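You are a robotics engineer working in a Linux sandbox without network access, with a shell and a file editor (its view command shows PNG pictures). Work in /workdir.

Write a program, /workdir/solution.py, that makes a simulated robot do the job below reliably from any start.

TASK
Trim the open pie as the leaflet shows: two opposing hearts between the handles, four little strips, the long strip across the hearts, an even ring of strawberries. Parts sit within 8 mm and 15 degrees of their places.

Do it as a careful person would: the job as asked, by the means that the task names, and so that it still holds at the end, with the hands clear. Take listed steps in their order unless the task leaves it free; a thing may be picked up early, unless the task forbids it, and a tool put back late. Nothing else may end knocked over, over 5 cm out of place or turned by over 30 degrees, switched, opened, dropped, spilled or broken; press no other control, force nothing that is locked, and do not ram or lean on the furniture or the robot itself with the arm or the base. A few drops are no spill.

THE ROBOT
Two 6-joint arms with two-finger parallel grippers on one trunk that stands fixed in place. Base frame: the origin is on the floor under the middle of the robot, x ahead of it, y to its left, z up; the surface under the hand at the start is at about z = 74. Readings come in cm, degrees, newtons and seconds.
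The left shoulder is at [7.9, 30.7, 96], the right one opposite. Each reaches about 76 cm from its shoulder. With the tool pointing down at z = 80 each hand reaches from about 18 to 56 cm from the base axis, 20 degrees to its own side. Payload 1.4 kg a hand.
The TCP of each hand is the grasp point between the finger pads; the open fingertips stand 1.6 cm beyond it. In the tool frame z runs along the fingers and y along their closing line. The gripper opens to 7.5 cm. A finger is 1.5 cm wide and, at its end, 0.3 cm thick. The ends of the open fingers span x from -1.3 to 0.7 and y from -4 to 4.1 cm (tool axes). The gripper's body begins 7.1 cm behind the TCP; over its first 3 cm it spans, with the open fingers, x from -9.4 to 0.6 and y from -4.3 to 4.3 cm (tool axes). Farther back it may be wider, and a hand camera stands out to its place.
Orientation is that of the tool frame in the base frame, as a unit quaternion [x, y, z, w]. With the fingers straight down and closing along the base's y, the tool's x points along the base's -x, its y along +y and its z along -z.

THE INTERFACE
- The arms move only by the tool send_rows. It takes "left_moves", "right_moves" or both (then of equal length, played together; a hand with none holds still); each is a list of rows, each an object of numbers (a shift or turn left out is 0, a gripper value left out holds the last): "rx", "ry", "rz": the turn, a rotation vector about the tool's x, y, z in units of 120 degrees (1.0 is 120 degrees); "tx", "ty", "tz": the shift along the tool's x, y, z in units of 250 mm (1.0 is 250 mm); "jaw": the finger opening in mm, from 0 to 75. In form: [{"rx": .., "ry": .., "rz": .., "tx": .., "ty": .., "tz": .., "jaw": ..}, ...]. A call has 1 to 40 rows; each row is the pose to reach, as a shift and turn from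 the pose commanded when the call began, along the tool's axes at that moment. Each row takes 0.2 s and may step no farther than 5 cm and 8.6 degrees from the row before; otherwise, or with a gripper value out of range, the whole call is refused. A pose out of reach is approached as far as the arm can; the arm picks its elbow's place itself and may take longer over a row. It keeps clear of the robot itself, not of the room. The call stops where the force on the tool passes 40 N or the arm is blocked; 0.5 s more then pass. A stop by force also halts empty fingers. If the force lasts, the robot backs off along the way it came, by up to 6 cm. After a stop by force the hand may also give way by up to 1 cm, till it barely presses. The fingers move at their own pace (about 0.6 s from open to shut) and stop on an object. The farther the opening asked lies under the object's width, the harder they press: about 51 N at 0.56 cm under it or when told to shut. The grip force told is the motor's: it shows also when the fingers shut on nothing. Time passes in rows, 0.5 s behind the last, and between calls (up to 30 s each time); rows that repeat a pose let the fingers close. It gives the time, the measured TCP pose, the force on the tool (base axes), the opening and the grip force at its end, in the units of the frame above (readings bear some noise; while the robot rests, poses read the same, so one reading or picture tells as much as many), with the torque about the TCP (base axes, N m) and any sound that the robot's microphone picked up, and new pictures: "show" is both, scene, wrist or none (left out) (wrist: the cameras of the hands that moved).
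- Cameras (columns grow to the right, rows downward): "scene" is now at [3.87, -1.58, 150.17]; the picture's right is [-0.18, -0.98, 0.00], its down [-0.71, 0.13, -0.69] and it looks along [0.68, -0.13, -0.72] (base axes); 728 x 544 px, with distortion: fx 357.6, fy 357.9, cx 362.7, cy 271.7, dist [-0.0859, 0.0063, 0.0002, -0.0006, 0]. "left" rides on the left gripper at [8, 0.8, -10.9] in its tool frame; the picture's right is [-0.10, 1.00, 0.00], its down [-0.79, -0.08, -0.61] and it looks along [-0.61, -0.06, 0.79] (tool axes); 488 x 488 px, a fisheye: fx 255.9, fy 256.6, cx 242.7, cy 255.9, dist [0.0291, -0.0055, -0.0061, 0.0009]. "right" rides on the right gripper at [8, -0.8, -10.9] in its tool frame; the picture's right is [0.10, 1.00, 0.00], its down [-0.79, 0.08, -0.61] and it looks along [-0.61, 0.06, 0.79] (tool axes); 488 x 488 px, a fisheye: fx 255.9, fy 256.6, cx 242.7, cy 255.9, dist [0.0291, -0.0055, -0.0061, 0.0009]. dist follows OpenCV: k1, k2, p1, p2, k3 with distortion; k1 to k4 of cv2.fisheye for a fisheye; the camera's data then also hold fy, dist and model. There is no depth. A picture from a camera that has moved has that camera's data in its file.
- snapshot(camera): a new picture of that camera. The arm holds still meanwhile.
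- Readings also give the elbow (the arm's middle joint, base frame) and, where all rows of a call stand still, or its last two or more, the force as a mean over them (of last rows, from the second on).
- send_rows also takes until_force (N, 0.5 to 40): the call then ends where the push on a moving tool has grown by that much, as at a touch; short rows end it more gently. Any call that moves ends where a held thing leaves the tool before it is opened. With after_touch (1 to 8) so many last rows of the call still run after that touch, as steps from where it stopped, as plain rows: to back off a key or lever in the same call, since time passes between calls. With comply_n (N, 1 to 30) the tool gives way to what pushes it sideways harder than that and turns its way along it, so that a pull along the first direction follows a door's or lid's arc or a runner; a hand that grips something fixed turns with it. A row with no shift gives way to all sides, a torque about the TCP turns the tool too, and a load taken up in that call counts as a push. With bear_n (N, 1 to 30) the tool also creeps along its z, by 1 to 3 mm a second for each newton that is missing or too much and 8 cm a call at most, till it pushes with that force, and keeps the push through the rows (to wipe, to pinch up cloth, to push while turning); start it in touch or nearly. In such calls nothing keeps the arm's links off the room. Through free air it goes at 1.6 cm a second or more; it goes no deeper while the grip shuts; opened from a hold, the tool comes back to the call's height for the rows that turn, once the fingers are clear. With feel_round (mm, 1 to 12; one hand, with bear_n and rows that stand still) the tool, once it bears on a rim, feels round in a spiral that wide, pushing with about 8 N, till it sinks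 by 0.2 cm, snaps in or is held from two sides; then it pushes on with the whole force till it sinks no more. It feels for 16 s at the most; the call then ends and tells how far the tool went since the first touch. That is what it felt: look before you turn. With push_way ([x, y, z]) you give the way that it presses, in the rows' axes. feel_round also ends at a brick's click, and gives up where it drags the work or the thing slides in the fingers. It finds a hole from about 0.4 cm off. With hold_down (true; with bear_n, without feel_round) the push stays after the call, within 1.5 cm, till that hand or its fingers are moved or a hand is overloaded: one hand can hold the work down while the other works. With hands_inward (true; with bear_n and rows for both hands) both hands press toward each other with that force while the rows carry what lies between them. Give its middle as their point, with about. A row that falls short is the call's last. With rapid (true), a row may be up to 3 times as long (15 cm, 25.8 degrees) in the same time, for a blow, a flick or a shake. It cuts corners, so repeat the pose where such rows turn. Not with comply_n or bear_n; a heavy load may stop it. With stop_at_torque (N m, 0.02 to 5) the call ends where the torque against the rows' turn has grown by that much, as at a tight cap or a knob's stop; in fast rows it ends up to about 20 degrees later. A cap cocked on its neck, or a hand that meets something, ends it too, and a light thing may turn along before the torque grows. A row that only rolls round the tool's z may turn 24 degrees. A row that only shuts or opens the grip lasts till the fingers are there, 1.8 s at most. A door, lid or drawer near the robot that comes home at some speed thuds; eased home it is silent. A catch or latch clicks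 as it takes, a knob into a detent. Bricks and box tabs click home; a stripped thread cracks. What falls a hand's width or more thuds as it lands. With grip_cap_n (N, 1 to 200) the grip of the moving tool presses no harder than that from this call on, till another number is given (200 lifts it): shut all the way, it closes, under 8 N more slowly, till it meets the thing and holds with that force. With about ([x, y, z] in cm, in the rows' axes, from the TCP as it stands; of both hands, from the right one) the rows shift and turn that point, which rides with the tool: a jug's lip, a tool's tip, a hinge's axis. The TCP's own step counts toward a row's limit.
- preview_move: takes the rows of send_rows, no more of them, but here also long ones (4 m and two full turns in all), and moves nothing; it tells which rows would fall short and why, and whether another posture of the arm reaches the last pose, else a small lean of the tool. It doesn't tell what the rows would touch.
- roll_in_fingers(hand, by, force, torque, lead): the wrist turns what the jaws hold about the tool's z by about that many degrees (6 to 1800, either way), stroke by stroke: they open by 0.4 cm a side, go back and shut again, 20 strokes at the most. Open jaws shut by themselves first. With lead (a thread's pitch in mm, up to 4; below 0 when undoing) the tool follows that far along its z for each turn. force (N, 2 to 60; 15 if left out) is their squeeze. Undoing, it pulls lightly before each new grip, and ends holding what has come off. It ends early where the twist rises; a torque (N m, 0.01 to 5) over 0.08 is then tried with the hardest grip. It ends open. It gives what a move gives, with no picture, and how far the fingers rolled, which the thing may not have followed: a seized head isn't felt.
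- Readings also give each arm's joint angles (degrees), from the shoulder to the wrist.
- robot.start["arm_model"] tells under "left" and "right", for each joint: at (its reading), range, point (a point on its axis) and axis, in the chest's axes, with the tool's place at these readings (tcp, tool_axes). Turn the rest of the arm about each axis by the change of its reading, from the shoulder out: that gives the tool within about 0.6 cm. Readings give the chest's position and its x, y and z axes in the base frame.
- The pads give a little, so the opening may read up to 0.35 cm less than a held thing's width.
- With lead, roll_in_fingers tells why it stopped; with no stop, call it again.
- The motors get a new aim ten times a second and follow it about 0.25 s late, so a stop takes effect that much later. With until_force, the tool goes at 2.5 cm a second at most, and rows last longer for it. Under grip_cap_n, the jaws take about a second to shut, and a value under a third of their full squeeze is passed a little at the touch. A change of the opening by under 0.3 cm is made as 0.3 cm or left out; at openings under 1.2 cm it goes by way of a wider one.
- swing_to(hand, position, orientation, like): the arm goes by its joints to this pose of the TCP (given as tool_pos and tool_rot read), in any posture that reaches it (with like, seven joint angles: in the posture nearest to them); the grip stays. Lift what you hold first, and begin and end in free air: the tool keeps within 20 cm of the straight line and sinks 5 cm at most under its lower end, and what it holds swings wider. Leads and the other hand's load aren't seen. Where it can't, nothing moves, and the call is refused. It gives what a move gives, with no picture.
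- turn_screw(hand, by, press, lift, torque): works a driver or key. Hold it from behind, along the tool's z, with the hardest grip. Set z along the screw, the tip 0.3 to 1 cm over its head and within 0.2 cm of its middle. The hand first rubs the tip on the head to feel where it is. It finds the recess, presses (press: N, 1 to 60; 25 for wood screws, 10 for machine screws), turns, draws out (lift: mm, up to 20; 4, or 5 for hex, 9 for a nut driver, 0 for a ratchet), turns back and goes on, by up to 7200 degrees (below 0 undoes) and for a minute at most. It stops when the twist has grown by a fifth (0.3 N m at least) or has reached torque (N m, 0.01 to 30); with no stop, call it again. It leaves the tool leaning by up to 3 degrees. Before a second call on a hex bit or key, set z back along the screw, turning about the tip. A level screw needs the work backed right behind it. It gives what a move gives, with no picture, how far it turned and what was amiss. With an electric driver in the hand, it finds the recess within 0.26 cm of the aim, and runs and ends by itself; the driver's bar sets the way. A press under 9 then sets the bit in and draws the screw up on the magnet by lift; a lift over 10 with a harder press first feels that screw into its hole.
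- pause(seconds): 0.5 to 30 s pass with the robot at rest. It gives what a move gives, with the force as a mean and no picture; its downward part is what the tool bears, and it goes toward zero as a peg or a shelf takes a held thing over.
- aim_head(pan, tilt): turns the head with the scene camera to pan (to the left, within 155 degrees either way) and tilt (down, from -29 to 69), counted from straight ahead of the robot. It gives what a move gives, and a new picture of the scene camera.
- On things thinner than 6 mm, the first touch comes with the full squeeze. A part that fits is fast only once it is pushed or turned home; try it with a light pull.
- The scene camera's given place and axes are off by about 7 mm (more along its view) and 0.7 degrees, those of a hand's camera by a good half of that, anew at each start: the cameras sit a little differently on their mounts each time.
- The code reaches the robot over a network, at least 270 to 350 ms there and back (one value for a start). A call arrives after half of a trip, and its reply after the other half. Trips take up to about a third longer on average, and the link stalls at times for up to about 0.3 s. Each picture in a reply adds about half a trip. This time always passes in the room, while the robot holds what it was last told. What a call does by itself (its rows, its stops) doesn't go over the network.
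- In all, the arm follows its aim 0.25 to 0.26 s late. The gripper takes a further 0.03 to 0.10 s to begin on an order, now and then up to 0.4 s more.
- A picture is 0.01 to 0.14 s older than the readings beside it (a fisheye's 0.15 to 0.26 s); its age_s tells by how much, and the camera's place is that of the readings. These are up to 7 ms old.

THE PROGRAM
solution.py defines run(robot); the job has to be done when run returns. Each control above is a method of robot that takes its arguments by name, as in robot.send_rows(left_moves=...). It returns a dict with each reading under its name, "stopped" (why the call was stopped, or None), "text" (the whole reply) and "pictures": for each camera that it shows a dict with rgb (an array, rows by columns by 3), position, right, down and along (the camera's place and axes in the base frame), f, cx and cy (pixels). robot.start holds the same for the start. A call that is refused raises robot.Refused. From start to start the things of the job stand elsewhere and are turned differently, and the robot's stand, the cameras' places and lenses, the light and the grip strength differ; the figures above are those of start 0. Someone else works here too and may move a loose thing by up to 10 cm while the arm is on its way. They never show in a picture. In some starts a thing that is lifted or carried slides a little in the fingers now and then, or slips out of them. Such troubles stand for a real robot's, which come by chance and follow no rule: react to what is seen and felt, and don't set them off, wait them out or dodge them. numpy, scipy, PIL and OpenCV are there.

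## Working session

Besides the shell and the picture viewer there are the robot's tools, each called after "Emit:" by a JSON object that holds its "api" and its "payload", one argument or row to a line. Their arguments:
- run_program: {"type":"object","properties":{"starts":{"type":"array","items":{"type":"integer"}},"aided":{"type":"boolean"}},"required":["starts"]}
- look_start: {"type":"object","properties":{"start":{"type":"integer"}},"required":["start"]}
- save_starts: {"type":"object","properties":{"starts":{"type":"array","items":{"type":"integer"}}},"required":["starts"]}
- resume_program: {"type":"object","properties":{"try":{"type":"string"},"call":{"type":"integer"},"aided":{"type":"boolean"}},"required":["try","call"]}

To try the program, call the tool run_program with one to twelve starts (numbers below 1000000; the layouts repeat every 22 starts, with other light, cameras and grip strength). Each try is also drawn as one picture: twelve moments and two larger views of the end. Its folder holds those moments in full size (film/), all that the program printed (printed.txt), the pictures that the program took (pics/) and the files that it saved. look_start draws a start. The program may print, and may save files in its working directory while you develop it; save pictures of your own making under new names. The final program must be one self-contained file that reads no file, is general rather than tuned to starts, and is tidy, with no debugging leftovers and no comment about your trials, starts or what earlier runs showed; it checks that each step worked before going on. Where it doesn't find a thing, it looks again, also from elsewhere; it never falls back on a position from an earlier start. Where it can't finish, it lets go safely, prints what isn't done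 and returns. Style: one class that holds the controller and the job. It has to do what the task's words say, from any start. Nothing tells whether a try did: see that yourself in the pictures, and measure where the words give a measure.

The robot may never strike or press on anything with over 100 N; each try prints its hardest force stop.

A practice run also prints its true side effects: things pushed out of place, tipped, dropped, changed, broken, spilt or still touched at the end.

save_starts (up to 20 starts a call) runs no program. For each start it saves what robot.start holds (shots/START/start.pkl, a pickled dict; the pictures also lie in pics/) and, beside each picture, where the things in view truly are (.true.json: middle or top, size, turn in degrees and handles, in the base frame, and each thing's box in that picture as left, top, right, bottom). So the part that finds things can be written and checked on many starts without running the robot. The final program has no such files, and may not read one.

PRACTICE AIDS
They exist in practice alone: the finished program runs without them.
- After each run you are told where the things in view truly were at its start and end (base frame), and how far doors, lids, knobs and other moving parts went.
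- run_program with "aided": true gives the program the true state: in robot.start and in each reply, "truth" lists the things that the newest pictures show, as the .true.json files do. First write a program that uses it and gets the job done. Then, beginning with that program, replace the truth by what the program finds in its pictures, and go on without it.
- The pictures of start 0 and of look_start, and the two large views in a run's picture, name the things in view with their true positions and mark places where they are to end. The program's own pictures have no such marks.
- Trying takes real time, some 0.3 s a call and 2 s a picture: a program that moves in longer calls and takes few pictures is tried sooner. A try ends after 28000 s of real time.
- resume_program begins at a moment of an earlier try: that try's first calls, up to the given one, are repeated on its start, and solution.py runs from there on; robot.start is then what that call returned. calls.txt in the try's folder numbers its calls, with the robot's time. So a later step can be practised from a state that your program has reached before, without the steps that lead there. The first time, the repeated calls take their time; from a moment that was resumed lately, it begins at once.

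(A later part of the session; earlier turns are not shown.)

```bash
cd /workdir && ls && wc -l src/*.py && cat dev/build.py
```

```text
dev
pics
runs
shots
solution.py
src
start0
tmp
  426 src/p1_head.py
  479 src/p2_see.py
  247 src/p3_move.py
  137 src/p4_plan.py
  396 src/p5_job.py
 1685 total
import sys,glob
core=''.join(open(f).read() for f in sorted(glob.glob('/workdir/src/p?_*.py')))
mode=sys.argv[1] if len(sys.argv)>1 else 'dev'
if mode!='final':
    core+='\nVERBOSE, STOP = %r, %r\n'%('v' in sys.argv[2:],mode)+open('/workdir/dev/devlog.py').read()
if mode.startswith('x'):
    core+=open('/workdir/dev/%s.py'%mode).read()
compile(core,'solution.py','exec')
open('/workdir/solution.py','w').write(core); print(mode,len(core.splitlines()),'lines')
```

```bash
cd /workdir && cat src/p1_head.py
```

```text
"""Trim the pie: two hearts, four little strips, the long strip, then a ring of strawberries.

A pie that is out of easy reach is slid nearer by its handles, and slid back when it is trimmed.
The arms' readings are some degrees off, so one Kalman filter holds the errors of both arms and
of all cameras together with the poses of the things. It is fed with the things' outlines in every
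picture. Lengths are in cm, angles in degrees, poses are 4 x 4 matrices in the base frame.
"""
import contextlib

import cv2
import numpy as np
from scipy import ndimage
from scipy.spatial.transform import Rotation

X, Y, Z = 0, 1, 2
HANDS = ("left", "right")
SIDE = {"left": 1, "right": -1}

# Heights in the room.
TABLE, BOARD, FILLING, CRUST, HANDLE, CLUTTER = 74.0, 74.8, 78.3, 79.3, 78.05, 90.0
PASTRY_THICKNESS, BOARD_SIZE = 0.8, np.array([24.0, 18.0])
LYING_TILT, RIGHTING_LEAN = 106.0, 20.0

# The arm. Joints: swivel, shoulder, elbow, wrist pitch, wrist yaw, roll.
ARM_BASE, SHOULDER, UPPER_ARM, FOREARM, WRIST = (6.0, 30.0, 96.02), 2.02, 26.39, 25.2, 7.42
WRIST_TO_TCP, ELBOW_KINK, STRAIGHTEST = np.array([4.39, 0.0, 16.6]), 13.72, 7.0
JOINT_LOW = np.array([-140.0, -85.0, 6.0, -71.0, -85.0, -115.0])
JOINT_HIGH = np.array([140.0, 115.0, 155.0, 99.0, 85.0, 115.0])
JOINT_COMFORT = np.array([10.0, 10.0, 45.0, 12.0, 20.0, 15.0])
FRICTION_LAG, BACKLASH = np.array([0.27, 0.8, 0.4, 0.27, 0.35, 0.32]), 0.18
STIFFNESS = np.array([1.35, 1.35, 1.35, 0.25, 0.17, 0.12])  # N m per degree
PLATFORM_EDGE, PLATFORM_ROOM = np.array([11.0, 82.0]), 8.0  # the robot's own front edge (x, z)
PARKED = np.array([62.0, 0.0, 88.0, 90.0, 0.0, 0.0])
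STRETCHED = 24.0  # with the elbow straighter than this, friction can read as a force that stops the arm
ELBOW_BEND = np.array([0.0, -22.0, 30.0, -8.0, 0.0, 0.0])  # takes the hand up and back
ROW_KEYS, ROW_UNITS = ("tx", "ty", "tz", "rx", "ry", "rz"), np.array([25.0] * 3 + [120.0] * 3)
HEAD_AIMS = ((-10.0, 55.0), (-35.0, 50.0), (15.0, 55.0))
SLIDE_FORCE, HOVER, HOOK_GAP, RELAY_COST = 10.5, 5.0, 1.0, 3.0
# Where the shut fingers touch a handle to pull (-1) and to push (1) the pie: nearer to their tips, and deeper.
HOOK_TOUCH = {-1: np.array([[0.7, 0.0, -0.2], [0.7, 0.0, -0.7]]), 1: np.array([[-1.2, 0.0, 0.8], [-1.4, 0.0, 0.6]])}
FAR = 69.5  # from this far out a standing berry is drawn nearer before it is taken
BERRY_DRIFT = 0.25  # how far a berry settles toward the hand, at most, when tilted fingers let it go
GAP, WIDER = 0.68, 0.61  # how much wider than a thing the fingers open, and more where there is room
JAW_STEP, NARROW = 0.3, 1.152  # the fingers' shortest move, and the opening under which they move by way of a wider one

# An arm's part of the filter's state, and how far each entry may be off at first.
OFFSET, LOCAL, STAND, MOUNT, SLACK = slice(0, 6), slice(6, 12), slice(12, 18), slice(18, 24), 24
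LOCAL_SPREAD = np.array([0.1, 0.12, 0.12, 0.2, 0.25, 0.15])
ARM_SPREAD = np.r_[[2.2] * 6, LOCAL_SPREAD, 1, 1, 1, 0.7, 1, 0.3, [0.35] * 3, [0.45] * 3, 0.08]
HEAD_SPREAD = np.array([0.7, 0.7, 1.2, 0.7, 0.7, 0.7])
SEATED, SLID = (0.15, 0.06, 0.12, 1.0, 2.0, 1.5), (0.6, 0.1, 0.6, 4.0, 15.0, 4.0)  # a part in the fingers
RIDING = (0.06, 0.06, 0.03, 0.3, 0.3, 1.0)  # a part on the pie when that has moved

# The map of the table.
CELL, MAP_CORNER, MAP_SHAPE = 0.25, np.array([0.0, -105.0]), (440, 720)
MARGINS, LEAST_MARGINS = (0.25, 0.75, 1.5), (0.25, 0.75, 1.0)


def shift(by):
    by = np.asarray(by, float)
    pose = np.tile(np.eye(4), by.shape[:-1] + (1, 1))
    pose[..., :3, 3] = by
    return pose


def turn(axis, angle):
    angle = np.radians(angle)
    pose = np.tile(np.eye(4), np.shape(angle) + (1, 1))
    a, b = (axis + 1) % 3, (axis + 2) % 3
    pose[..., a, a] = pose[..., b, b] = np.cos(angle)
    pose[..., b, a], pose[..., a, b] = np.sin(angle), -np.sin(angle)
    return pose


def rigid(six):
    """The pose for a shift and a rotation vector."""
    six = np.asarray(six, float)
    pose = shift(six[..., :3])
    pose[..., :3, :3] = Rotation.from_rotvec(six[..., 3:], degrees=True).as_matrix()
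    return pose


def unrigid(pose):
    vector = Rotation.from_matrix(pose[..., :3, :3]).as_rotvec(degrees=True)
    return np.concatenate([pose[..., :3, 3], vector], -1)


def inverse(pose):
    return np.linalg.inv(pose)


def apply(pose, points):
    return points @ np.swapaxes(pose[..., :3, :3], -1, -2) + pose[..., None, :3, 3]


def length(vectors):
    return np.linalg.norm(vectors, axis=-1)


def unit(vectors):
    return vectors / (length(vectors)[..., None] + 1e-12)


def bearing(vectors):
    return np.degrees(np.arctan2(vectors[..., Y], vectors[..., X]))


def combinations(*values):
    return [grid.ravel() for grid in np.meshgrid(*values, indexing="ij")]


def disc(radius):
    return cv2.getStructuringElement(cv2.MORPH_ELLIPSE, (2 * int(round(radius)) + 1,) * 2)


def fill_hull(image, pixels, value, rim=0):
    hull = cv2.convexHull(np.clip(np.round(pixels), -9999, 9999).astype(np.int32))
    cv2.fillConvexPoly(image, hull, value)
    if rim:
        cv2.polylines(image, [hull], True, value, 2 * rim)


def cells(points):
    """The map's (row, column) for points of the room."""
    index = np.round((np.asarray(points)[..., :2] - MAP_CORNER) / CELL).astype(int)
    return np.clip(index[..., 0], 0, MAP_SHAPE[0] - 1), np.clip(index[..., 1], 0, MAP_SHAPE[1] - 1)


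def draw(image, points, value):
    fill_hull(image, (points[:, 1::-1] - MAP_CORNER[::-1]) / CELL, value)


def hand_turn(heading, tilt, roll=0.0):
    """Fingers down, then tipped forward along a heading, then rolled."""
    return turn(Z, heading) @ turn(Y, 180.0 - np.asarray(tilt)) @ turn(Z, roll)


def arm_base(hand):
    return np.array(ARM_BASE) * [1, SIDE[hand], 1]


def forward(q):
    """The tool's pose relative to the arm's base."""
    pose = turn(Z, q[..., 0]) @ shift([SHOULDER, 0, 0])
    for joint, link in ((1, UPPER_ARM), (2, FOREARM), (3, WRIST)):
        pose = pose @ turn(Y, q[..., joint]) @ shift([0, 0, link])
    return pose @ turn(X, q[..., 4]) @ turn(Z, q[..., 5]) @ shift(WRIST_TO_TCP)


def backward(pose):
    """The joints for a pose relative to the arm's base; beyond its reach the arm is at its straightest."""
    wrist = pose[..., :3, 3] - pose[..., :3, :3] @ WRIST_TO_TCP
    swivel = bearing(wrist)
    rest = turn(Z, -swivel) @ pose
    pitch = np.arctan2(rest[..., 0, 2], rest[..., 2, 2]) % (2 * np.pi)
    yaw = -np.arcsin(np.clip(rest[..., 1, 2], -1, 1))
    roll = np.arctan2(rest[..., 1, 0], rest[..., 1, 1])
    out = length(wrist[..., :2]) - SHOULDER - WRIST * np.sin(pitch)
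    up = wrist[..., Z] - WRIST * np.cos(pitch)
    cosine = (out ** 2 + up ** 2 - UPPER_ARM ** 2 - FOREARM ** 2) / (2 * UPPER_ARM * FOREARM)
    elbow = np.maximum(np.arccos(np.clip(cosine, -1, 1)), np.radians(STRAIGHTEST))
    lift = np.arctan2(out, up) - np.arctan2(FOREARM * np.sin(elbow), UPPER_ARM + FOREARM * np.cos(elbow))
    return np.degrees(np.stack([np.radians(swivel), lift, elbow, pitch - lift - elbow, yaw, roll], -1))


def prism(outline, low, high):
    return np.vstack([np.c_[outline, np.full(len(outline), z)] for z in (low, high)])


def slab(long, wide):
    return prism(np.array([[1, 1], [-1, 1], [-1, -1], [1, -1]]) * [long / 2, wide / 2], -0.4, 0.4)


def circle(radius, count=24):
    angle = np.arange(count) * 2 * np.pi / count
    return np.c_[radius * np.cos(angle), radius * np.sin(angle)]


def revolved(profile, count=24):
    return np.vstack([np.c_[circle(radius, count), np.full(count, z)] for z, radius in profile])


def heart_shape():
    angle = np.radians(np.linspace(-47, 90, 10))
    lobe = np.c_[1.2 + 1.3 * np.cos(angle), 0.8 + 1.3 * np.sin(angle)]
    return prism(np.vstack([lobe, lobe * [-1, 1], [[0, -2.1]]]), -0.4, 0.4)


def loft(sections, gap):
    """Points on the sides of a body given by its sections (z, x from, x to, y from, y to)."""
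    sections, points = np.array(sections, float), []
    for z in np.linspace(sections[0, 0], sections[-1, 0], int(np.ptp(sections[:, 0]) / gap) + 2):
        x0, x1, y0, y1 = (np.interp(z, sections[:, 0], sections[:, k]) for k in range(1, 5))
        xs, ys = (np.linspace(a, b, int((b - a) / gap) + 2) for a, b in ((x0, x1), (y0, y1)))
        points += [(x, y, z) for x in xs for y in ys if x in (x0, x1) or y in (y0, y1)]
    return np.array(points)


# Shapes about their middles (the pie: about its foot, handles along x).
SHAPES = {
    "heart": heart_shape(),
    "little strip": slab(3.6, 1.4),
    "long strip": slab(11.6, 1.1),
    "berry": revolved([(-1.7, 1.03), (-1.3, 1.28), (-0.6, 1.36), (0.65, 1.07), (1.3, 0.68), (1.7, 0.28)]),
    "pie": revolved([(0.0, 11.0), (4.2, 13.15), (4.9, 13.0), (5.3, 12.3)], 36),
}
HALF_HANDLE = np.array([[12.5, 3.55], [14.9, 2.95], [15.5, 2.6], [15.8, 1.9]])
HANDLE_SHAPE = prism(np.vstack([HALF_HANDLE, HALF_HANDLE * [1, -1]]), HANDLE - TABLE - 0.45, HANDLE - TABLE)
HANDLE_SHAPES = (HANDLE_SHAPE, HANDLE_SHAPE * [-1, 1, 1])
CRUST_RINGS = np.array([np.c_[circle(radius + crimp * np.sin(np.arange(96) * np.pi / 2), 96), np.full(96, z)]
                        for radius, crimp, z in ((11.04, 0.135, 4.2), (11.03, 0.07, 4.7), (11.63, 0.0, 5.3))])

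# The hand in the tool frame; a finger's y counts outward from its pad.
FINGER_END = loft([(-1.4, -3.4, 0.7, 0, 1.08), (1.6, -0.4, 0.7, 0, 0.3)], 0.7)
FINGER_ROOT = loft([(-5.6, -10.5, 0.7, 0, 2.7), (-3.8, -6.0, 0.7, 0, 2.1), (-1.4, -3.4, 0.7, 0, 1.3)], 1.8)
PALM = loft([(-9.5, -10.5, 0.7, -4.6, 4.6), (-5.6, -10.5, 0.7, -4.6, 4.6)], 2.4)
MOTOR = loft([(-15.0, -7.5, -1.4, -3.1, 3.1), (-9.5, -7.5, -1.4, -3.1, 3.1)], 4.0)
CAMERA_BOX = np.array([(x, y, z) for y in (-1.2, 0.0, 1.2)
                       for x, z in ((9.2, -10.3), (10.7, -12.2), (7.3, -11.8), (8.8, -13.7))])
HAND_CORNERS = np.array([[10.0, 0.0, -12.0], [-10.5, 4.6, -7.5], [-10.5, -4.6, -7.5]])

# The leaflet: what goes where on the pie (along the handles, across them, turn), in its order.
DESIGN = (
    [("heart", -2.9, 0.0, 0.0), ("heart", 2.9, 0.0, 180.0)]
    + [("little strip", 2.75 * u, 4.87 * v, -29.0 * u * v) for u in (-1, 1) for v in (-1, 1)]
    + [("long strip", 0.0, 0.0, 0.0)]
    + [("berry", u, v, 0.0) for u, v in circle(9.0, 10)]
)
AIMED_MISS, LAST_LEEWAY = (0.5, 8.5), 1.5  # in cm and degrees; with the leeway still within what is asked
RING = [index for index, (kind, *_) in enumerate(DESIGN) if kind == "berry"]
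SYMMETRY = {"heart": 360.0, "little strip": 180.0, "long strip": 180.0, "berry": 15.0, "pie": 180.0}

# Where pastry can be pinched: x, y, the hand's heading, the width between the pads, and a cost.
PINCHES = {
    "heart": [(-0.64 * side, 0.2, 43.0 * side + about, 4.3, 0.0) for side in (1, -1) for about in (0, 180)]
    + [(0.0, 0.8, heading, 5.0, 0.5) for heading in (90, 270)],
    "little strip": [(0.0, 0.0, 0.0, 1.4, 0.7), (0.0, 0.0, 90.0, 3.6, 0.0)],
    "long strip": [(0.0, 0.0, 0.0, 1.1, 0.0)],
}
# Where a berry can be pinched: height on its axis, how far along the fingers, the width, and a cost.
BERRY_PINCHES = ((-0.6, 1.0, 2.79, 0.0), (-0.2, 1.15, 2.78, 0.6), (0.2, 1.4, 2.76, 1.5))


class Record:
    def __init__(self, **fields):
        self.__dict__.update(fields)


class Trouble(Exception):
    """A step could not be done."""


def fingers(shape, jaw):
    return [(shape + [0, jaw / 2, 0]) * [1, side, 1] for side in (1, -1)]


def hand_points(jaw):
    """Points on the fingers' ends, and on the rest of the hand."""
    return np.vstack(fingers(FINGER_END, jaw)), np.vstack([*fingers(FINGER_ROOT, jaw), PALM, MOTOR, CAMERA_BOX])


def clearance(points, heights):
    return np.min(points[..., Z] - heights[cells(points)], -1)


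def raised(pose, by):
    return shift([0.0, 0.0, by]) @ pose


def backed(tool, by):
    """A tool pose drawn back: straight up, but along the fingers too where one of them is above the other."""
    slant = 8.0 * np.maximum(abs(tool[..., Z, Y, None]) - 0.1, 0.0)
    return shift(by * unit([0.0, 0.0, 1.0] - slant * tool[..., :3, Z])) @ tool


def alike(kind, poses):
    """All the poses in which a thing is as good as in the given ones, along a new axis."""
    lying = kind == "berry" and poses[..., Z, Z].max() < 0.8
    return poses[..., None, :, :] @ turn(Z, np.arange(0, 360, 360 if lying else SYMMETRY[kind]))


def resting_pose(kind, spot, floor, yaw, lean=0.0):
    """The pose of a thing that touches the floor under a spot, leaning over toward its yaw."""
    height = -apply(turn(Y, lean), SHAPES[kind])[:, Z].min()
    return shift([spot[X], spot[Y], floor + height]) @ turn(Z, yaw) @ turn(Y, lean)


def holds_for(kind, lying):
    """The ways to hold a thing: the tool's pose in the thing's frame, the open and shut jaw, and a cost."""
    ways = []
    for tilt in np.arange(-38, 72, 4):
        for x, y, heading, width, cost in PINCHES.get(kind, ()):
            tool = shift([x, y, 0.0]) @ hand_turn(heading, tilt) @ shift([-0.2, 0.0, -1.3])
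            ways.append((raised(tool, -0.11 - apply(tool, FINGER_END * [1, 0, 1])[:, Z].min()), width, cost))
        for height, depth, width, cost in BERRY_PINCHES[:(2 if lying else 3) * (kind == "berry")]:
            rolls = (0, -22, 22) if tilt > 52 else (0,)
            turns = [(turn(Y, -LYING_TILT * lying) @ hand_turn(heading, tilt, roll), abs(roll) / 20)
                     for roll in rolls for heading in (0, 180)[:1 + lying]]
            ways += [(shift([0.0, 0.0, height]) @ pose @ shift([-0.15, 0.0, -depth]), width, cost + more)
                     for pose, more in turns]
    return [Record(tool=tool, width=width, jaw=width + GAP, cost=cost) for tool, width, cost in ways]


def rough_holds(lying):
    """Holds on a berry from any side, also with the hand rolled over to reach far. It may turn in these."""
    level, holds = turn(Y, LYING_TILT * lying), []
    shape, belly = apply(level, SHAPES["berry"]), apply(level, np.array([[0.0, 0.0, -0.3]]))[0]
    slants = [(tilt + abs(roll) / 3, roll) for roll in np.r_[-45:-15:5, 20:50:5] for tilt in (42, 44, 46, 48)]
    for heading in np.arange(0, 360 if lying else 1, 15):
        for tilt, roll in slants + [(tilt, 0) for tilt in range(-20, 60, 12)]:
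            tool = shift(belly) @ hand_turn(heading, tilt, roll) @ shift([-0.15, 0.0, -1.25])
            across = apply(inverse(tool), shape)[:, Y]
            tool, width = tool @ shift([0.0, (across.min() + across.max()) / 2, 0.0]), np.ptp(across)
            jaw = width + GAP + 0.3 * (roll == 0)
            lift = max(shape[:, Z].min() + 0.03 - apply(tool, hand_points(jaw)[0])[:, Z].min(), 0.0)
            upward = tool[Z, :3] * [1, 0, 1]
            holds.append(Record(tool=inverse(level) @ tool @ shift(lift * upward / (upward @ upward)),
                                width=width + 0.07, jaw=jaw, cost=3.0 * lift + (roll / 25) ** 2 + 2 * (width - 2.7)))
    return holds


def project(lens, points):
    """Pixels for points in the camera's frame."""
    k = lens["dist"]
    if lens["model"] == "fisheye":
        radius = length(points[:, :2]) + 1e-9
        angle = np.minimum(np.arctan2(radius, points[:, Z]), 1.6)
        flat = points[:, :2] * (angle * np.polyval([*k[3::-1], 1], angle ** 2) / radius)[:, None]
    else:
        x, y = np.clip(points[:, :2] / np.maximum(points[:, 2:], 1e-3), -1.6, 1.6).T
        square = x * x + y * y
        gain = np.polyval([k[4], k[1], k[0], 1], square)
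        flat = np.c_[x * gain + 2 * k[2] * x * y + k[3] * (square + 2 * x * x),
                     y * gain + 2 * k[3] * x * y + k[2] * (square + 2 * y * y)]
    return flat * [lens["f"], lens["fy"]] + [lens["cx"], lens["cy"]]


def rays(lens, pixels):
    """Unit rays in the camera's frame for pixels."""
    k = np.asarray(lens["dist"], float)
    flat = (np.asarray(pixels, float) - [lens["cx"], lens["cy"]]) / [lens["f"], lens["fy"]]
    if lens["model"] != "fisheye":
        return unit(np.c_[cv2.undistortPoints(flat[:, None], np.eye(3), k)[:, 0], np.ones(len(flat))])
    angle = radius = length(flat)
    for _ in range(5):
        angle = radius / np.polyval([*k[3::-1], 1], np.minimum(angle, 1.6) ** 2)
    return np.c_[unit(flat) * np.sin(angle)[:, None], np.cos(angle)]


def sample(image, pixels, outside=0.0):
    pixels = pixels.astype(np.float32).reshape(len(pixels), -1, 2)
    return cv2.remap(image, pixels[..., 0], pixels[..., 1], cv2.INTER_LINEAR, borderValue=outside)


def outline(shape, eye, count):
    """Points along a convex shape's outline as seen from eye, and the outward normals there."""
    sight = shape - eye
    along = unit(sight.mean(0))
    across = unit(np.cross(along, [0.31, 0.83, 0.47]))
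    flat = np.c_[sight @ across, sight @ np.cross(along, across)] / np.maximum(sight @ along, 1e-3)[:, None]
    ring = cv2.convexHull(flat.astype(np.float32), returnPoints=False).ravel()
    ring = np.r_[ring, ring[0]]
    run = np.r_[0, np.cumsum(length(np.diff(flat[ring], axis=0)))]
    at = (np.arange(count) + 0.5) * run[-1] / count
    points = np.stack([np.interp(at, run, shape[ring, k]) for k in range(3)], -1)
    edge = np.searchsorted(run, at)
    normals = unit(np.cross(shape[ring[edge]] - shape[ring[edge - 1]], points - eye))
    return points, normals * np.sign(np.sum(normals * (points - shape.mean(0)), 1))[:, None]


def filling_outline(eye):
    """Where the filling ends in a picture: at the crust's foot, or behind its shoulder or its crest."""
    normals = unit(np.cross(np.cross(CRUST_RINGS, [0, 0, 1.0]), CRUST_RINGS - eye))
    normals *= np.sign(np.sum(normals[..., :2] * CRUST_RINGS[..., :2], -1))[..., None]
    at = np.digitize(-normals[1, :, Z], [0.0, 0.7]), np.arange(CRUST_RINGS.shape[1])
    return CRUST_RINGS[at], normals[at]


def handles_outline(eye):
    """The handles' outlines as far as they show beside the crust."""
    points, normals = np.concatenate([outline(handle, eye, 48) for handle in HANDLE_SHAPES], 1)
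    at_crust = points + (eye - points) * ((5.0 - points[:, Z]) / (eye[Z] - points[:, Z]))[:, None]
    shown = (length(points[:, :2]) > 14.2) & (length(at_crust[:, :2]) > 13.4)
    return points[shown], normals[shown]


def opened(mask, radius):
    """The part of a mask on the map in which a disc of this radius can move."""
    return cv2.morphologyEx(mask.astype(np.uint8), cv2.MORPH_OPEN, disc(radius / CELL)) > 0


def patches_of(mask, radius):
    """The sizeable patches of an opened mask, the largest first."""
    labels, _ = ndimage.label(opened(mask, radius))
    areas = np.bincount(labels.ravel())[1:] * CELL ** 2
    return [labels == 1 + k for k in np.argsort(-areas) if areas[k] > 70.0]


def find_board(field):
    """The corners of the board whose rim shows best in a field that is laid over the map."""
    slopes = np.array(np.gradient(cv2.GaussianBlur(field, (0, 0), 1.0)))
    slopes /= np.maximum(np.hypot(*slopes), 0.25)

    def match(yaw):
        board, corners = np.zeros((131, 131), np.float32), cv2.boxPoints(((65, 65), tuple(BOARD_SIZE / CELL), yaw))
        fill_hull(board, corners, 1)
        score = sum(cv2.filter2D(slope, -1, rim) for slope, rim in zip(slopes, np.gradient(board)))
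        return score.max(), corners - 65 + np.unravel_index(np.argmax(score), score.shape)[::-1]

    return max(map(match, np.arange(0.0, 180.0, 3.0)), key=lambda found: found[0])[1]


def find_edges(fields, pixels, normals, reach):
    """How far along each normal a field steps down, and whether one does. The first field that does counts."""
    steps = np.arange(-np.ceil(reach) - 3, np.ceil(reach) + 3.1, 0.5)
    lines, steps = pixels[:, None] + steps[:, None] * normals[:, None], steps[1:-1]
    offsets, found = np.zeros(len(pixels)), np.zeros(len(pixels), bool)
    for field in fields:
        drop = -8 * ndimage.gaussian_filter1d(sample(field, lines), 2.0, axis=1, order=1, mode="nearest")
        before, here, after = drop[:, :-2], drop[:, 1:-1], drop[:, 2:]
        peak = (here >= before) & (here > after) & (here > 0.35) & (abs(steps) <= reach)
        best = np.argmax(peak * np.minimum(here, 1.0) * np.exp(-(steps / reach) ** 2), 1)
        at = np.arange(len(best)), best
        fine = 0.25 * (before[at] - after[at]) / np.minimum(before[at] - 2 * here[at] + after[at], -1e-6)
        offsets, found = np.where(found, offsets, steps[best] + np.clip(fine, -0.3, 0.3)), found | peak[at]
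    return offsets, found
```

```bash
cd /workdir && cp -r src tmp/src_049 && python dev/build.py final && python -m pyflakes solution.py 2>&1 | head; awk 'length>120' solution.py | wc -l; grep -n -i -E "truth|open\(|debug|trial|start [0-9]|pickle|VERBOSE" solution.py | head; cat src/p5_job.py
```

```text
final 1685 lines
python3.13: No module named pyflakes
0

    # ---- Handling the parts ----

    def pick(self, move):
        """Take a thing in the planned hold, steering by the hand's camera, which has to see it on the way down."""
        hand, thing, hold, looks = move.hand, move.thing, move.hold, self.looks

        def target():
            unconfirmed = thing.seen <= looks < self.looks - 1
            thing.lost |= unconfirmed and thing.setbacks < 2 and not self.is_lying(thing)
            pose = max(alike(thing.kind, self.pose(thing)), key=lambda pose: np.sum(pose[:3, :3] * move.start[:3, :3]))
            change = unrigid(inverse(move.start) @ pose)
            if thing.lost or length(change[:3]) > 1.5 or length(change[3:]) > 20:
                raise Trouble(f"a {thing.kind} is not where it was")
            return pose @ hold.tool

        def cost(jaw, margins=MARGINS):
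            return self.pose_costs(hand, target()[None], jaw, self.heights([thing], margins=margins))[0]

        self.make_way_for(hand)
        jaw = hold.jaw + WIDER * (cost(hold.jaw + WIDER) < cost(hold.jaw) + 0.5)
        self.hover(hand, target(), jaw=jaw)
        if not np.isfinite(cost(jaw - 0.3, LEAST_MARGINS)):
            raise Trouble(f"there is no room to take a {thing.kind} this way")
        self.come_down(hand, target, 2.5 if thing.kind == "berry" else 1.5)
        if not self.pinch(hand, hold):
            self.suppose(thing, self.pose(thing), [0.5, 0.5, 0.05, 0.3, 0.3, 10.0])
            thing.lost = True
            self.set_jaw(hand, jaw)
            raise Trouble(f"the fingers did not get a {thing.kind} properly")
        seat = rigid(unrigid(inverse(self.tool_pose(hand)) @ target()) * [1, 0, 1, 0, 1, 0]) @ inverse(hold.tool)
        squashed = apply(seat, SHAPES[thing.kind]) * [1, min(self.jaw(hand) / hold.width, 1), 1]
        self.arms[hand].held = Record(thing=thing, hold=hold, seat=seat, shape=apply(inverse(seat), squashed),
                                      source=target() @ inverse(hold.tool))
        self.suppose(thing, seat, SEATED, hand)
        thing.place, thing.patience, thing.unlikely = None, 0, 0.0
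        self.rise(hand, look=True)

    def check_grip(self, hand):
        held = self.arms[hand].held
        if held.thing.seen < self.looks and not self.feels_grip(hand, 0.25):
            self.let_go(hand, spread=(1.5, 30.0))
            held.thing.lost = True
            raise Trouble(f"a {held.thing.kind} slipped out of the fingers")

    def let_go(self, hand, spread=(0.3, 5.0)):
        held = self.arms[hand].held
        pose, self.arms[hand].held = self.pose(held.thing), None
        self.suppose_resting(held.thing, pose[:3, 3], self.yaw(held.thing, pose),
                             held.thing.kind == "berry" and pose[Z, Z] < 0.8, spread)
        self.set_jaw(hand, held.hold.jaw)

    def put(self, hand, goal):
        """Set the held thing down in a pose, steering by the hand's camera. A pose on the pie rides with it."""
        held, pie, on_pie = self.arms[hand].held, self.pose(self.pie), self.on_pie(goal[:3, 3])

        def target():
            self.check_grip(hand)
            wanted = self.pose(self.pie) @ inverse(pie) @ goal if on_pie else goal
            if on_pie and (self.pie.lost or length(wanted[:3, 3] - goal[:3, 3]) > 2.0):
                raise Trouble("the pie is not where it was")
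            if clearance(apply(wanted, 0.7 * SHAPES[held.thing.kind]), self.heights()[0]) < -0.2:
                raise Trouble(f"there is no room to put down a {held.thing.kind}")
            tool, seat = wanted @ held.hold.tool, self.local_pose(held.thing)
            if held.thing.kind == "berry":
                wanted = shift(BERRY_DRIFT * tool[:3, Z] * [1, 1, 0]) @ wanted
            else:
                tool = turn(Z, -unrigid(tool @ seat @ inverse(wanted))[3 + Z]) @ tool
            return raised(shift(wanted[:3, 3] - (tool @ seat)[:3, 3]) @ tool, 0.05)

        self.hover(hand, target())
        self.come_down(hand, target, 1.2)
        self.let_go(hand)
        self.rise(hand, look=True)

    def put_away(self, hand):
        """Set the held thing down on the easiest free spot, or else where it came from."""
        held = self.arms[hand].held
        leans = (0.0, RIGHTING_LEAN, LYING_TILT) if held.thing.kind == "berry" else (0.0,)
        poses = np.vstack([self.free_spots(held.thing, lean).reshape(-1, 4, 4) for lean in leans] + [held.source[None]])
        costs = self.pose_costs(hand, poses @ held.hold.tool, held.hold.jaw, self.heights())
        costs += self.spot_costs(held.thing, poses[:, :3, 3])
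        costs[-1] = 100.0
        self.put(hand, poses[np.argmin(costs)])

    def put_below(self, hand):
        """Set the held thing down on whatever is under it."""
        thing, tool = self.arms[hand].held.thing, self.tool_pose(hand)
        points = np.vstack([apply(tool, np.vstack(hand_points(self.jaw(hand)))), self.corners(thing)])
        try:
            self.reach(hand, raised(tool, 0.2 - clearance(points, self.heights()[0])))
        finally:
            self.let_go(hand, spread=(1.5, 30.0))

    def recover(self, hand):
        """After trouble: get the hand up and empty."""
        for put_down in (self.put_away, self.put_away, self.put_below, None):
            try:
                if not self.arms[hand].in_step and self.joints(hand)[2] < STRETCHED:
                    self.swing(hand, self.joints(hand) + ELBOW_BEND)
                if self.arms[hand].held:
                    self.check_grip(hand)
                tips = apply(self.tool_pose(hand), hand_points(self.jaw(hand))[0])
                if clearance(tips, self.heights()[0]) < HOVER / 2:
                    self.rise(hand, look=True)
                if not self.arms[hand].held:
                    return
                put_down(hand)
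            except (Trouble, self.robot.Refused) as trouble:
                print("Trouble:", trouble)

    def draw_nearer(self, move):
        """Slide a berry toward the robot under a light touch; the soft arm gives way by what it is sent too low."""
        hand, berry, start = move.hand, move.thing, self.position(move.thing)

        def target():
            if berry.lost or length(self.position(berry) - start) > 1.5:
                raise Trouble("a berry is not where it was")
            return shift(self.position(berry)) @ move.tool

        self.make_way_for(hand)
        self.hover(hand, target(), jaw=3.0)
        self.reach(hand, raised(target(), 2.0), look=True)
        self.reach(hand, raised(target(), 0.7), jaw=0.0)
        pressed = raised(target(), -1.8)
        self.reach(hand, pressed)
        self.suppose_resting(berry, start + 0.7 * move.way[:3, 3], self.yaw(berry), self.is_lying(berry))
        berry.lost = True
        self.send({hand: self.line(hand, move.way @ pressed)}, pace=0.2)
        self.reach(hand, raised(self.tool_pose(hand), 3.0))
        self.rise(hand, look=True, jaw=4.0)
        if berry.lost or length(self.position(berry) - start) < 1.0:
            raise Trouble("a berry did not come nearer")

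    def attempt(self, step, *arguments, **options):
        """Do a step, and tell whether it worked. If not, the hands end up empty and clear."""
        try:
            step(*arguments, **options)
        except (Trouble, self.robot.Refused) as trouble:
            print("Trouble:", trouble)
            for hand in HANDS:
                self.recover(hand)
            return False
        return True

    def carry_out(self, move):
        if move.hold is None:
            worked = self.attempt(self.draw_nearer, move)
        else:
            worked = self.attempt(self.pick, move) and self.attempt(self.put, move.hand, move.goal)
        move.thing.setbacks += not worked

    # ---- Sliding the pie ----

    def pie_frame(self):
        """The pie's pose with y along its handles and x away from the robot. Distances count along this x."""
        return max(self.pose(self.pie) @ turn(Z, np.array([90.0, 270.0])), key=lambda pose: pose[X, X])

    def hooks(self, distance):
        """Poses in the pie's frame in which the shut fingers stand by the handles, to slide it by a distance."""
        frame, way, hooks = self.pie_frame(), np.sign(distance), {}
        maps = self.heights(without=[part for part in self.parts if not self.is_on_pie(part)])
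        steepest = 54.0 if min(self.reaches(frame[:3, 3])) < 51 else 66.0
        inward, tilt, deep = combinations(np.arange(0.0, 50.0, 8.0), np.arange(38.0, steepest, 3.0), [0, 1])
        along = frame @ shift(np.linspace(0.0, 1.0, 5)[:, None, None] * [distance + way * HOOK_GAP, 0, 0])
        body, boards = hand_points(0.0)[1], cv2.dilate(self.ground, disc(MARGINS[1] / CELL))
        for hand in HANDS:
            tools = (shift([-way * (3.05 + HOOK_GAP), SIDE[hand] * (14.4 - 0.1 * way), HANDLE - TABLE - 0.2])
                     @ hand_turn(-SIDE[hand] * inward, tilt) @ shift(-HOOK_TOUCH[way][deep]))
            costs = sum(self.awkwardness(hand, raised(along[[0, -1]] @ tools, above)).sum(0) for above in (0.0, HOVER))
            room = np.minimum(clearance(apply(frame @ tools, body), maps[0]),
                              clearance(apply(along @ tools, body), boards).min(0) - 0.3)
            costs += np.where(room < -0.15, np.inf, (inward / 30) ** 2 - 3 * deep + np.maximum(tilt - 53, 0) / 2)
            if not np.isfinite(costs.min()):
                return None
            hooks[hand] = tools[np.argmin(costs)]
        return hooks

    def is_on_pie(self, part):
        return part.origin is not None and self.on_pie(self.position(part))

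    def swept(self, distance, hooks):
        """The points that the pie, and the hands that slide it, pass through."""
        pie = [revolved([(0.0, 11.2), (1.6, 12.1), (3.2, 12.9)], 90), apply(turn(Z, 90), np.vstack(HANDLE_SHAPES))]
        hands = [apply(hook, np.vstack(hand_points(0.0))) for hook in hooks.values()]
        along = self.pie_frame() @ shift(np.linspace(0.2, 1.0, 30)[:, None] * [distance, 0, 0])
        return np.vstack([*apply(along, np.vstack(pie + hands)), apply(self.pie_frame(), np.vstack(hands))])

    def in_the_way(self, distance, hooks):
        swept = self.swept(distance, hooks)
        return [part for part in self.resting() if not part.lost and not self.is_on_pie(part)
                and clearance(swept, self.heights(only=[part])[1]) < 0.3]

    def slide_pie(self, distance):
        """Pull or push the pie with a finger at each handle."""
        hooks, way = self.hooks(distance), np.sign(distance)
        self.park()
        for hand in HANDS:
            self.hover(hand, self.pie_frame() @ hooks[hand], jaw=3.0)
            self.set_jaw(hand, 0.0)
        if self.pie.lost or self.in_the_way(distance, hooks):
            raise Trouble("the pie's way is not clear")
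        for hand in HANDS:
            self.come_down(hand, lambda: self.pie_frame() @ hooks[hand], 3.0)
        frame, before = self.pie_frame(), self.pose(self.pie)
        self.home = before[:3, 3] if self.home is None else self.home
        try:
            self.drag(frame, hooks, way, abs(distance) + HOOK_GAP)
        finally:
            done = max(way * self.hook_shifts(frame, hooks)[X].mean() - HOOK_GAP, 0.0)
            self.suppose(self.pie, shift(way * done * frame[:3, X]) @ before, [1.0, 1.0, 0.02, 0.02, 0.02, 5.0])
            self.take_along(before)
            for clear in ([0.0, 0.0, 0.0], -way * HOOK_GAP * frame[:3, X], [0.0, 0.0, HOVER]):
                self.send({hand: self.line(hand, shift(clear) @ self.tool_pose(hand)) for hand in HANDS}, pace=0.5)

    def hook_shifts(self, frame, hooks):
        """How far the hands are from their hooks: ahead, to the left, and up."""
        return np.transpose([(inverse(frame) @ self.tool_pose(hand) - hooks[hand])[:3, 3] for hand in HANDS])

    def drag(self, frame, hooks, way, distance):
        """Go in short steps, each with just the force that it takes, but stop before a finger leaves its handle."""
        forces, sideways, got, step, stalls = np.zeros(2), np.zeros(2), np.zeros(2), HOOK_GAP, 0
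        start = shifts = self.hook_shifts(frame, hooks)
        while got.mean() < distance - 0.5 and stalls < 3 and abs(shifts - start)[Y:].max() < 0.95:
            aims = np.minimum(0.7 * got + 0.3 * got.mean() + step, distance)
            paths = {hand: self.line(hand, frame @ shift([way * aim, 0, 0]) @ hooks[hand])
                     for hand, aim in zip(HANDS, aims)}
            inward = 0.3 * (way > 0) * forces * [-SIDE[hand] for hand in HANDS]
            pushes = np.c_[way * forces, sideways + inward, -2.0 * np.maximum(shifts[Z] - 0.5, 0)] @ frame[:3, :3].T
            self.send(paths, pace=0.25, pushes=dict(zip(HANDS, pushes)))
            shifts = self.hook_shifts(frame, hooks)
            progress, got = np.mean(way * shifts[X] - got), way * shifts[X]
            stalls = (stalls + 1) * (progress < 0.3 and forces.max() == SLIDE_FORCE)
            forces = np.clip(forces + np.clip(3.0 * (aims - got), -1.5, 2.0), 0.0, SLIDE_FORCE)
            sideways = np.clip(sideways - 1.2 * shifts[Y], -2.0, 2.0)
            step = np.clip(2.0 * progress, 0.8, 2.0)

    def way_to_work(self):
        """How far the pie should come so that both hands can work all over it, as far as the boards allow."""
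        frame = self.pie_frame()
        boards = cv2.dilate(self.ground, disc(1.2 / CELL))
        for pull in np.arange(28.0):
            middle, further = apply(frame, np.array([[-pull, 0, 0], [-pull - 1, 0, 0]]))
            front = further[:2] + circle(11.0, 72)[20:53]
            if max(self.reaches(middle)) < 52 or further[X] < 41 or boards[cells(front)].max() > TABLE + 0.1:
                break
        return -pull if pull > 3 else 0.0

    def way_home(self):
        """How far the pie should go to stand where it stood, or a little short of that."""
        push = 0.0 if self.home is None else apply(inverse(self.pie_frame()), self.home[None])[0, X]
        return push - 1.0 if push > 3.0 else 0.0

    def clear_way(self, wanted):
        """Move aside what stands in the pie's way. Gives how far it can then be slid."""
        for _ in range(12):
            self.keep_track()
            whole = 0.0 if self.pie.lost else wanted()
            distance = next((part for part in (whole, np.clip(whole, -5.0, 5.0)) if part and self.hooks(part)), 0.0)
            if not distance:
                break
            hooks, lane = self.hooks(distance), np.zeros(MAP_SHAPE, np.uint8)
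            draw(lane, self.swept(distance, hooks), 1)
            self.reserved, blockers = lane > 0, self.in_the_way(distance, hooks)
            if not blockers:
                return distance
            move = self.move_aside(blockers)
            if move is None:
                break
            self.carry_out(move)
        return 0.0

    def move_pie(self, wanted):
        """Slide the pie in as many goes as it takes; wanted tells what is left of the way."""
        for _ in range(6):
            distance = self.clear_way(wanted)
            if not distance:
                break
            self.attempt(self.slide_pie, distance)
            self.pie.lost = True
            self.survey(*HEAD_AIMS[0])
        self.reserved[:] = False

    # ---- The job ----

    def goals(self, index):
        """The poses that are right for a place of the design."""
        kind, along, across, yaw = DESIGN[index]
        pie = self.pose(self.pie)
        floor = FILLING + PASTRY_THICKNESS * (kind == "long strip")
        return alike(kind, resting_pose(kind, (pie @ [along, across, 0, 1])[:2], floor, bearing(pie[:3, X]) + yaw))

    def miss(self, part, index):
        """How far a part is from a place: in cm, and in degrees."""
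        errors = unrigid(inverse(self.goals(index)) @ self.pose(part))
        angle = 90.0 * self.is_lying(part) if part.kind == "berry" else length(errors[:, 3:]).min()
        return length(errors[0, :3]), angle

    def open_places(self, leeway=1.12):
        """Match the parts that lie right with their places, and give the places that are left, in their order.

        A part that has been found right once has some leeway, as has one that gives trouble.
        """
        for part in self.resting():
            slack, part.place = max(1.0 if part.place is None else leeway, 1.3 * (part.setbacks > 3)), None
            for index in (index for index, (kind, *_) in enumerate(DESIGN) if kind == part.kind and not part.lost):
                distance, angle = self.miss(part, index)
                if distance < AIMED_MISS[0] * slack and angle < AIMED_MISS[1] * slack:
                    part.place = index
        places = set(range(len(DESIGN))) - {part.place for part in self.parts}
        kinds = [kind for kind, *_ in DESIGN]
        return sorted(places, key=lambda index: (kinds.index(kinds[index]), -self.goals(index)[0, X, 3]))

    def next_move(self, places):
        """The move that best serves the first of the open places, or another of its kind."""
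        kind = DESIGN[places[0]][0]
        loose = [part for part in self.resting() if part.place is None and not part.lost]
        parts = [part for part in loose if part.kind == kind]
        strays = [part for part in loose if self.is_on_pie(part)]
        if any(part.kind != kind for part in strays):
            return self.move_aside(strays)
        parts = strays or parts
        far = [part for part in parts if kind == "berry" and min(self.reaches(self.position(part))) > FAR]
        standing = [part for part in parts if not self.is_lying(part) and part not in far]
        places = [index for index in places if DESIGN[index][0] == kind]
        if strays:
            places.sort(key=lambda index: self.miss(strays[0], index)[0])
        for leans in ([0.0], [-10.0, 10.0]) if kind.endswith("strip") else ([0.0],):
            for index in places[:3] if standing else ():
                goals = (self.goals(index)[:, None] @ turn(X, np.array(leans))).reshape(-1, 4, 4)
                move = self.best_move(standing, lambda part: raised(goals, leans[-1] / 100))
                if move:
                    return move
        lying = [part for part in parts if self.is_lying(part)]
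        move = self.best_move(lying, lambda part: self.free_spots(part, RIGHTING_LEAN)[:, 0])
        for berry in () if move else far:
            if berry.setbacks % 4 < 3 and not self.is_lying(berry):
                move = move or self.plan_stroke(berry)
        if move is None:
            neighbours = [other for other in loose if other not in parts
                          and any(length(self.position(other) - self.position(part)) < 8 for part in parts)]
            move = self.move_aside([part for part in parts + neighbours if part.setbacks < 8])
            for berry in parts if kind == "berry" and not strays else ():
                move = move or berry.setbacks < 8 and self.plan_stroke(berry)
            if move:
                move.thing.setbacks += 1
        return move

    def trim(self):
        """Fill the open places one by one, until a last look finds them all filled."""
        checked, searches = False, 0
        for _ in range(70):
            self.keep_track()
            places = self.open_places()
            move = self.next_move(places) if places and not self.pie.lost else None
            if move:
                self.carry_out(move)
                checked = False
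            elif not places and not checked:
                self.inspect()
                checked = True
            elif places and searches < 4:
                stuck = [part for part in self.resting() if part.kind == DESIGN[places[0]][0] and part.place is None]
                self.look_closely(stuck)
                self.unclutter(stuck)
                self.search()
                searches += 1
            else:
                break

    def inspect(self):
        middle = self.position(self.pie) + [0, 0, FILLING - TABLE]
        for twist in (-30.0, 30.0):
            self.look_at(self.nearer_hand(middle), middle, twist)
        self.look_closely([part for part in self.resting() if part.unlikely > 0.5], twists=(-40.0, 40.0))

    def work(self):
        """Bring the pie near, trim it, and put it back."""
        if self.open_places(LAST_LEEWAY):
            self.move_pie(self.way_to_work)
            self.trim()
        self.move_pie(self.way_home)
        self.inspect()

    def run(self):
        ready, left = any(self.attempt(self.get_bearings, *aim) for aim in HEAD_AIMS), range(len(DESIGN))
        for _ in range(3 * ready):
            worked, left = self.attempt(self.work), self.open_places(LAST_LEEWAY)
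            if worked and not left:
                break
        self.attempt(self.park)
        print("Not done: " + ", ".join(DESIGN[index][0] for index in left) if left else "The pie is trimmed.")


def run(robot):
    PieTrimmer(robot).run()
```

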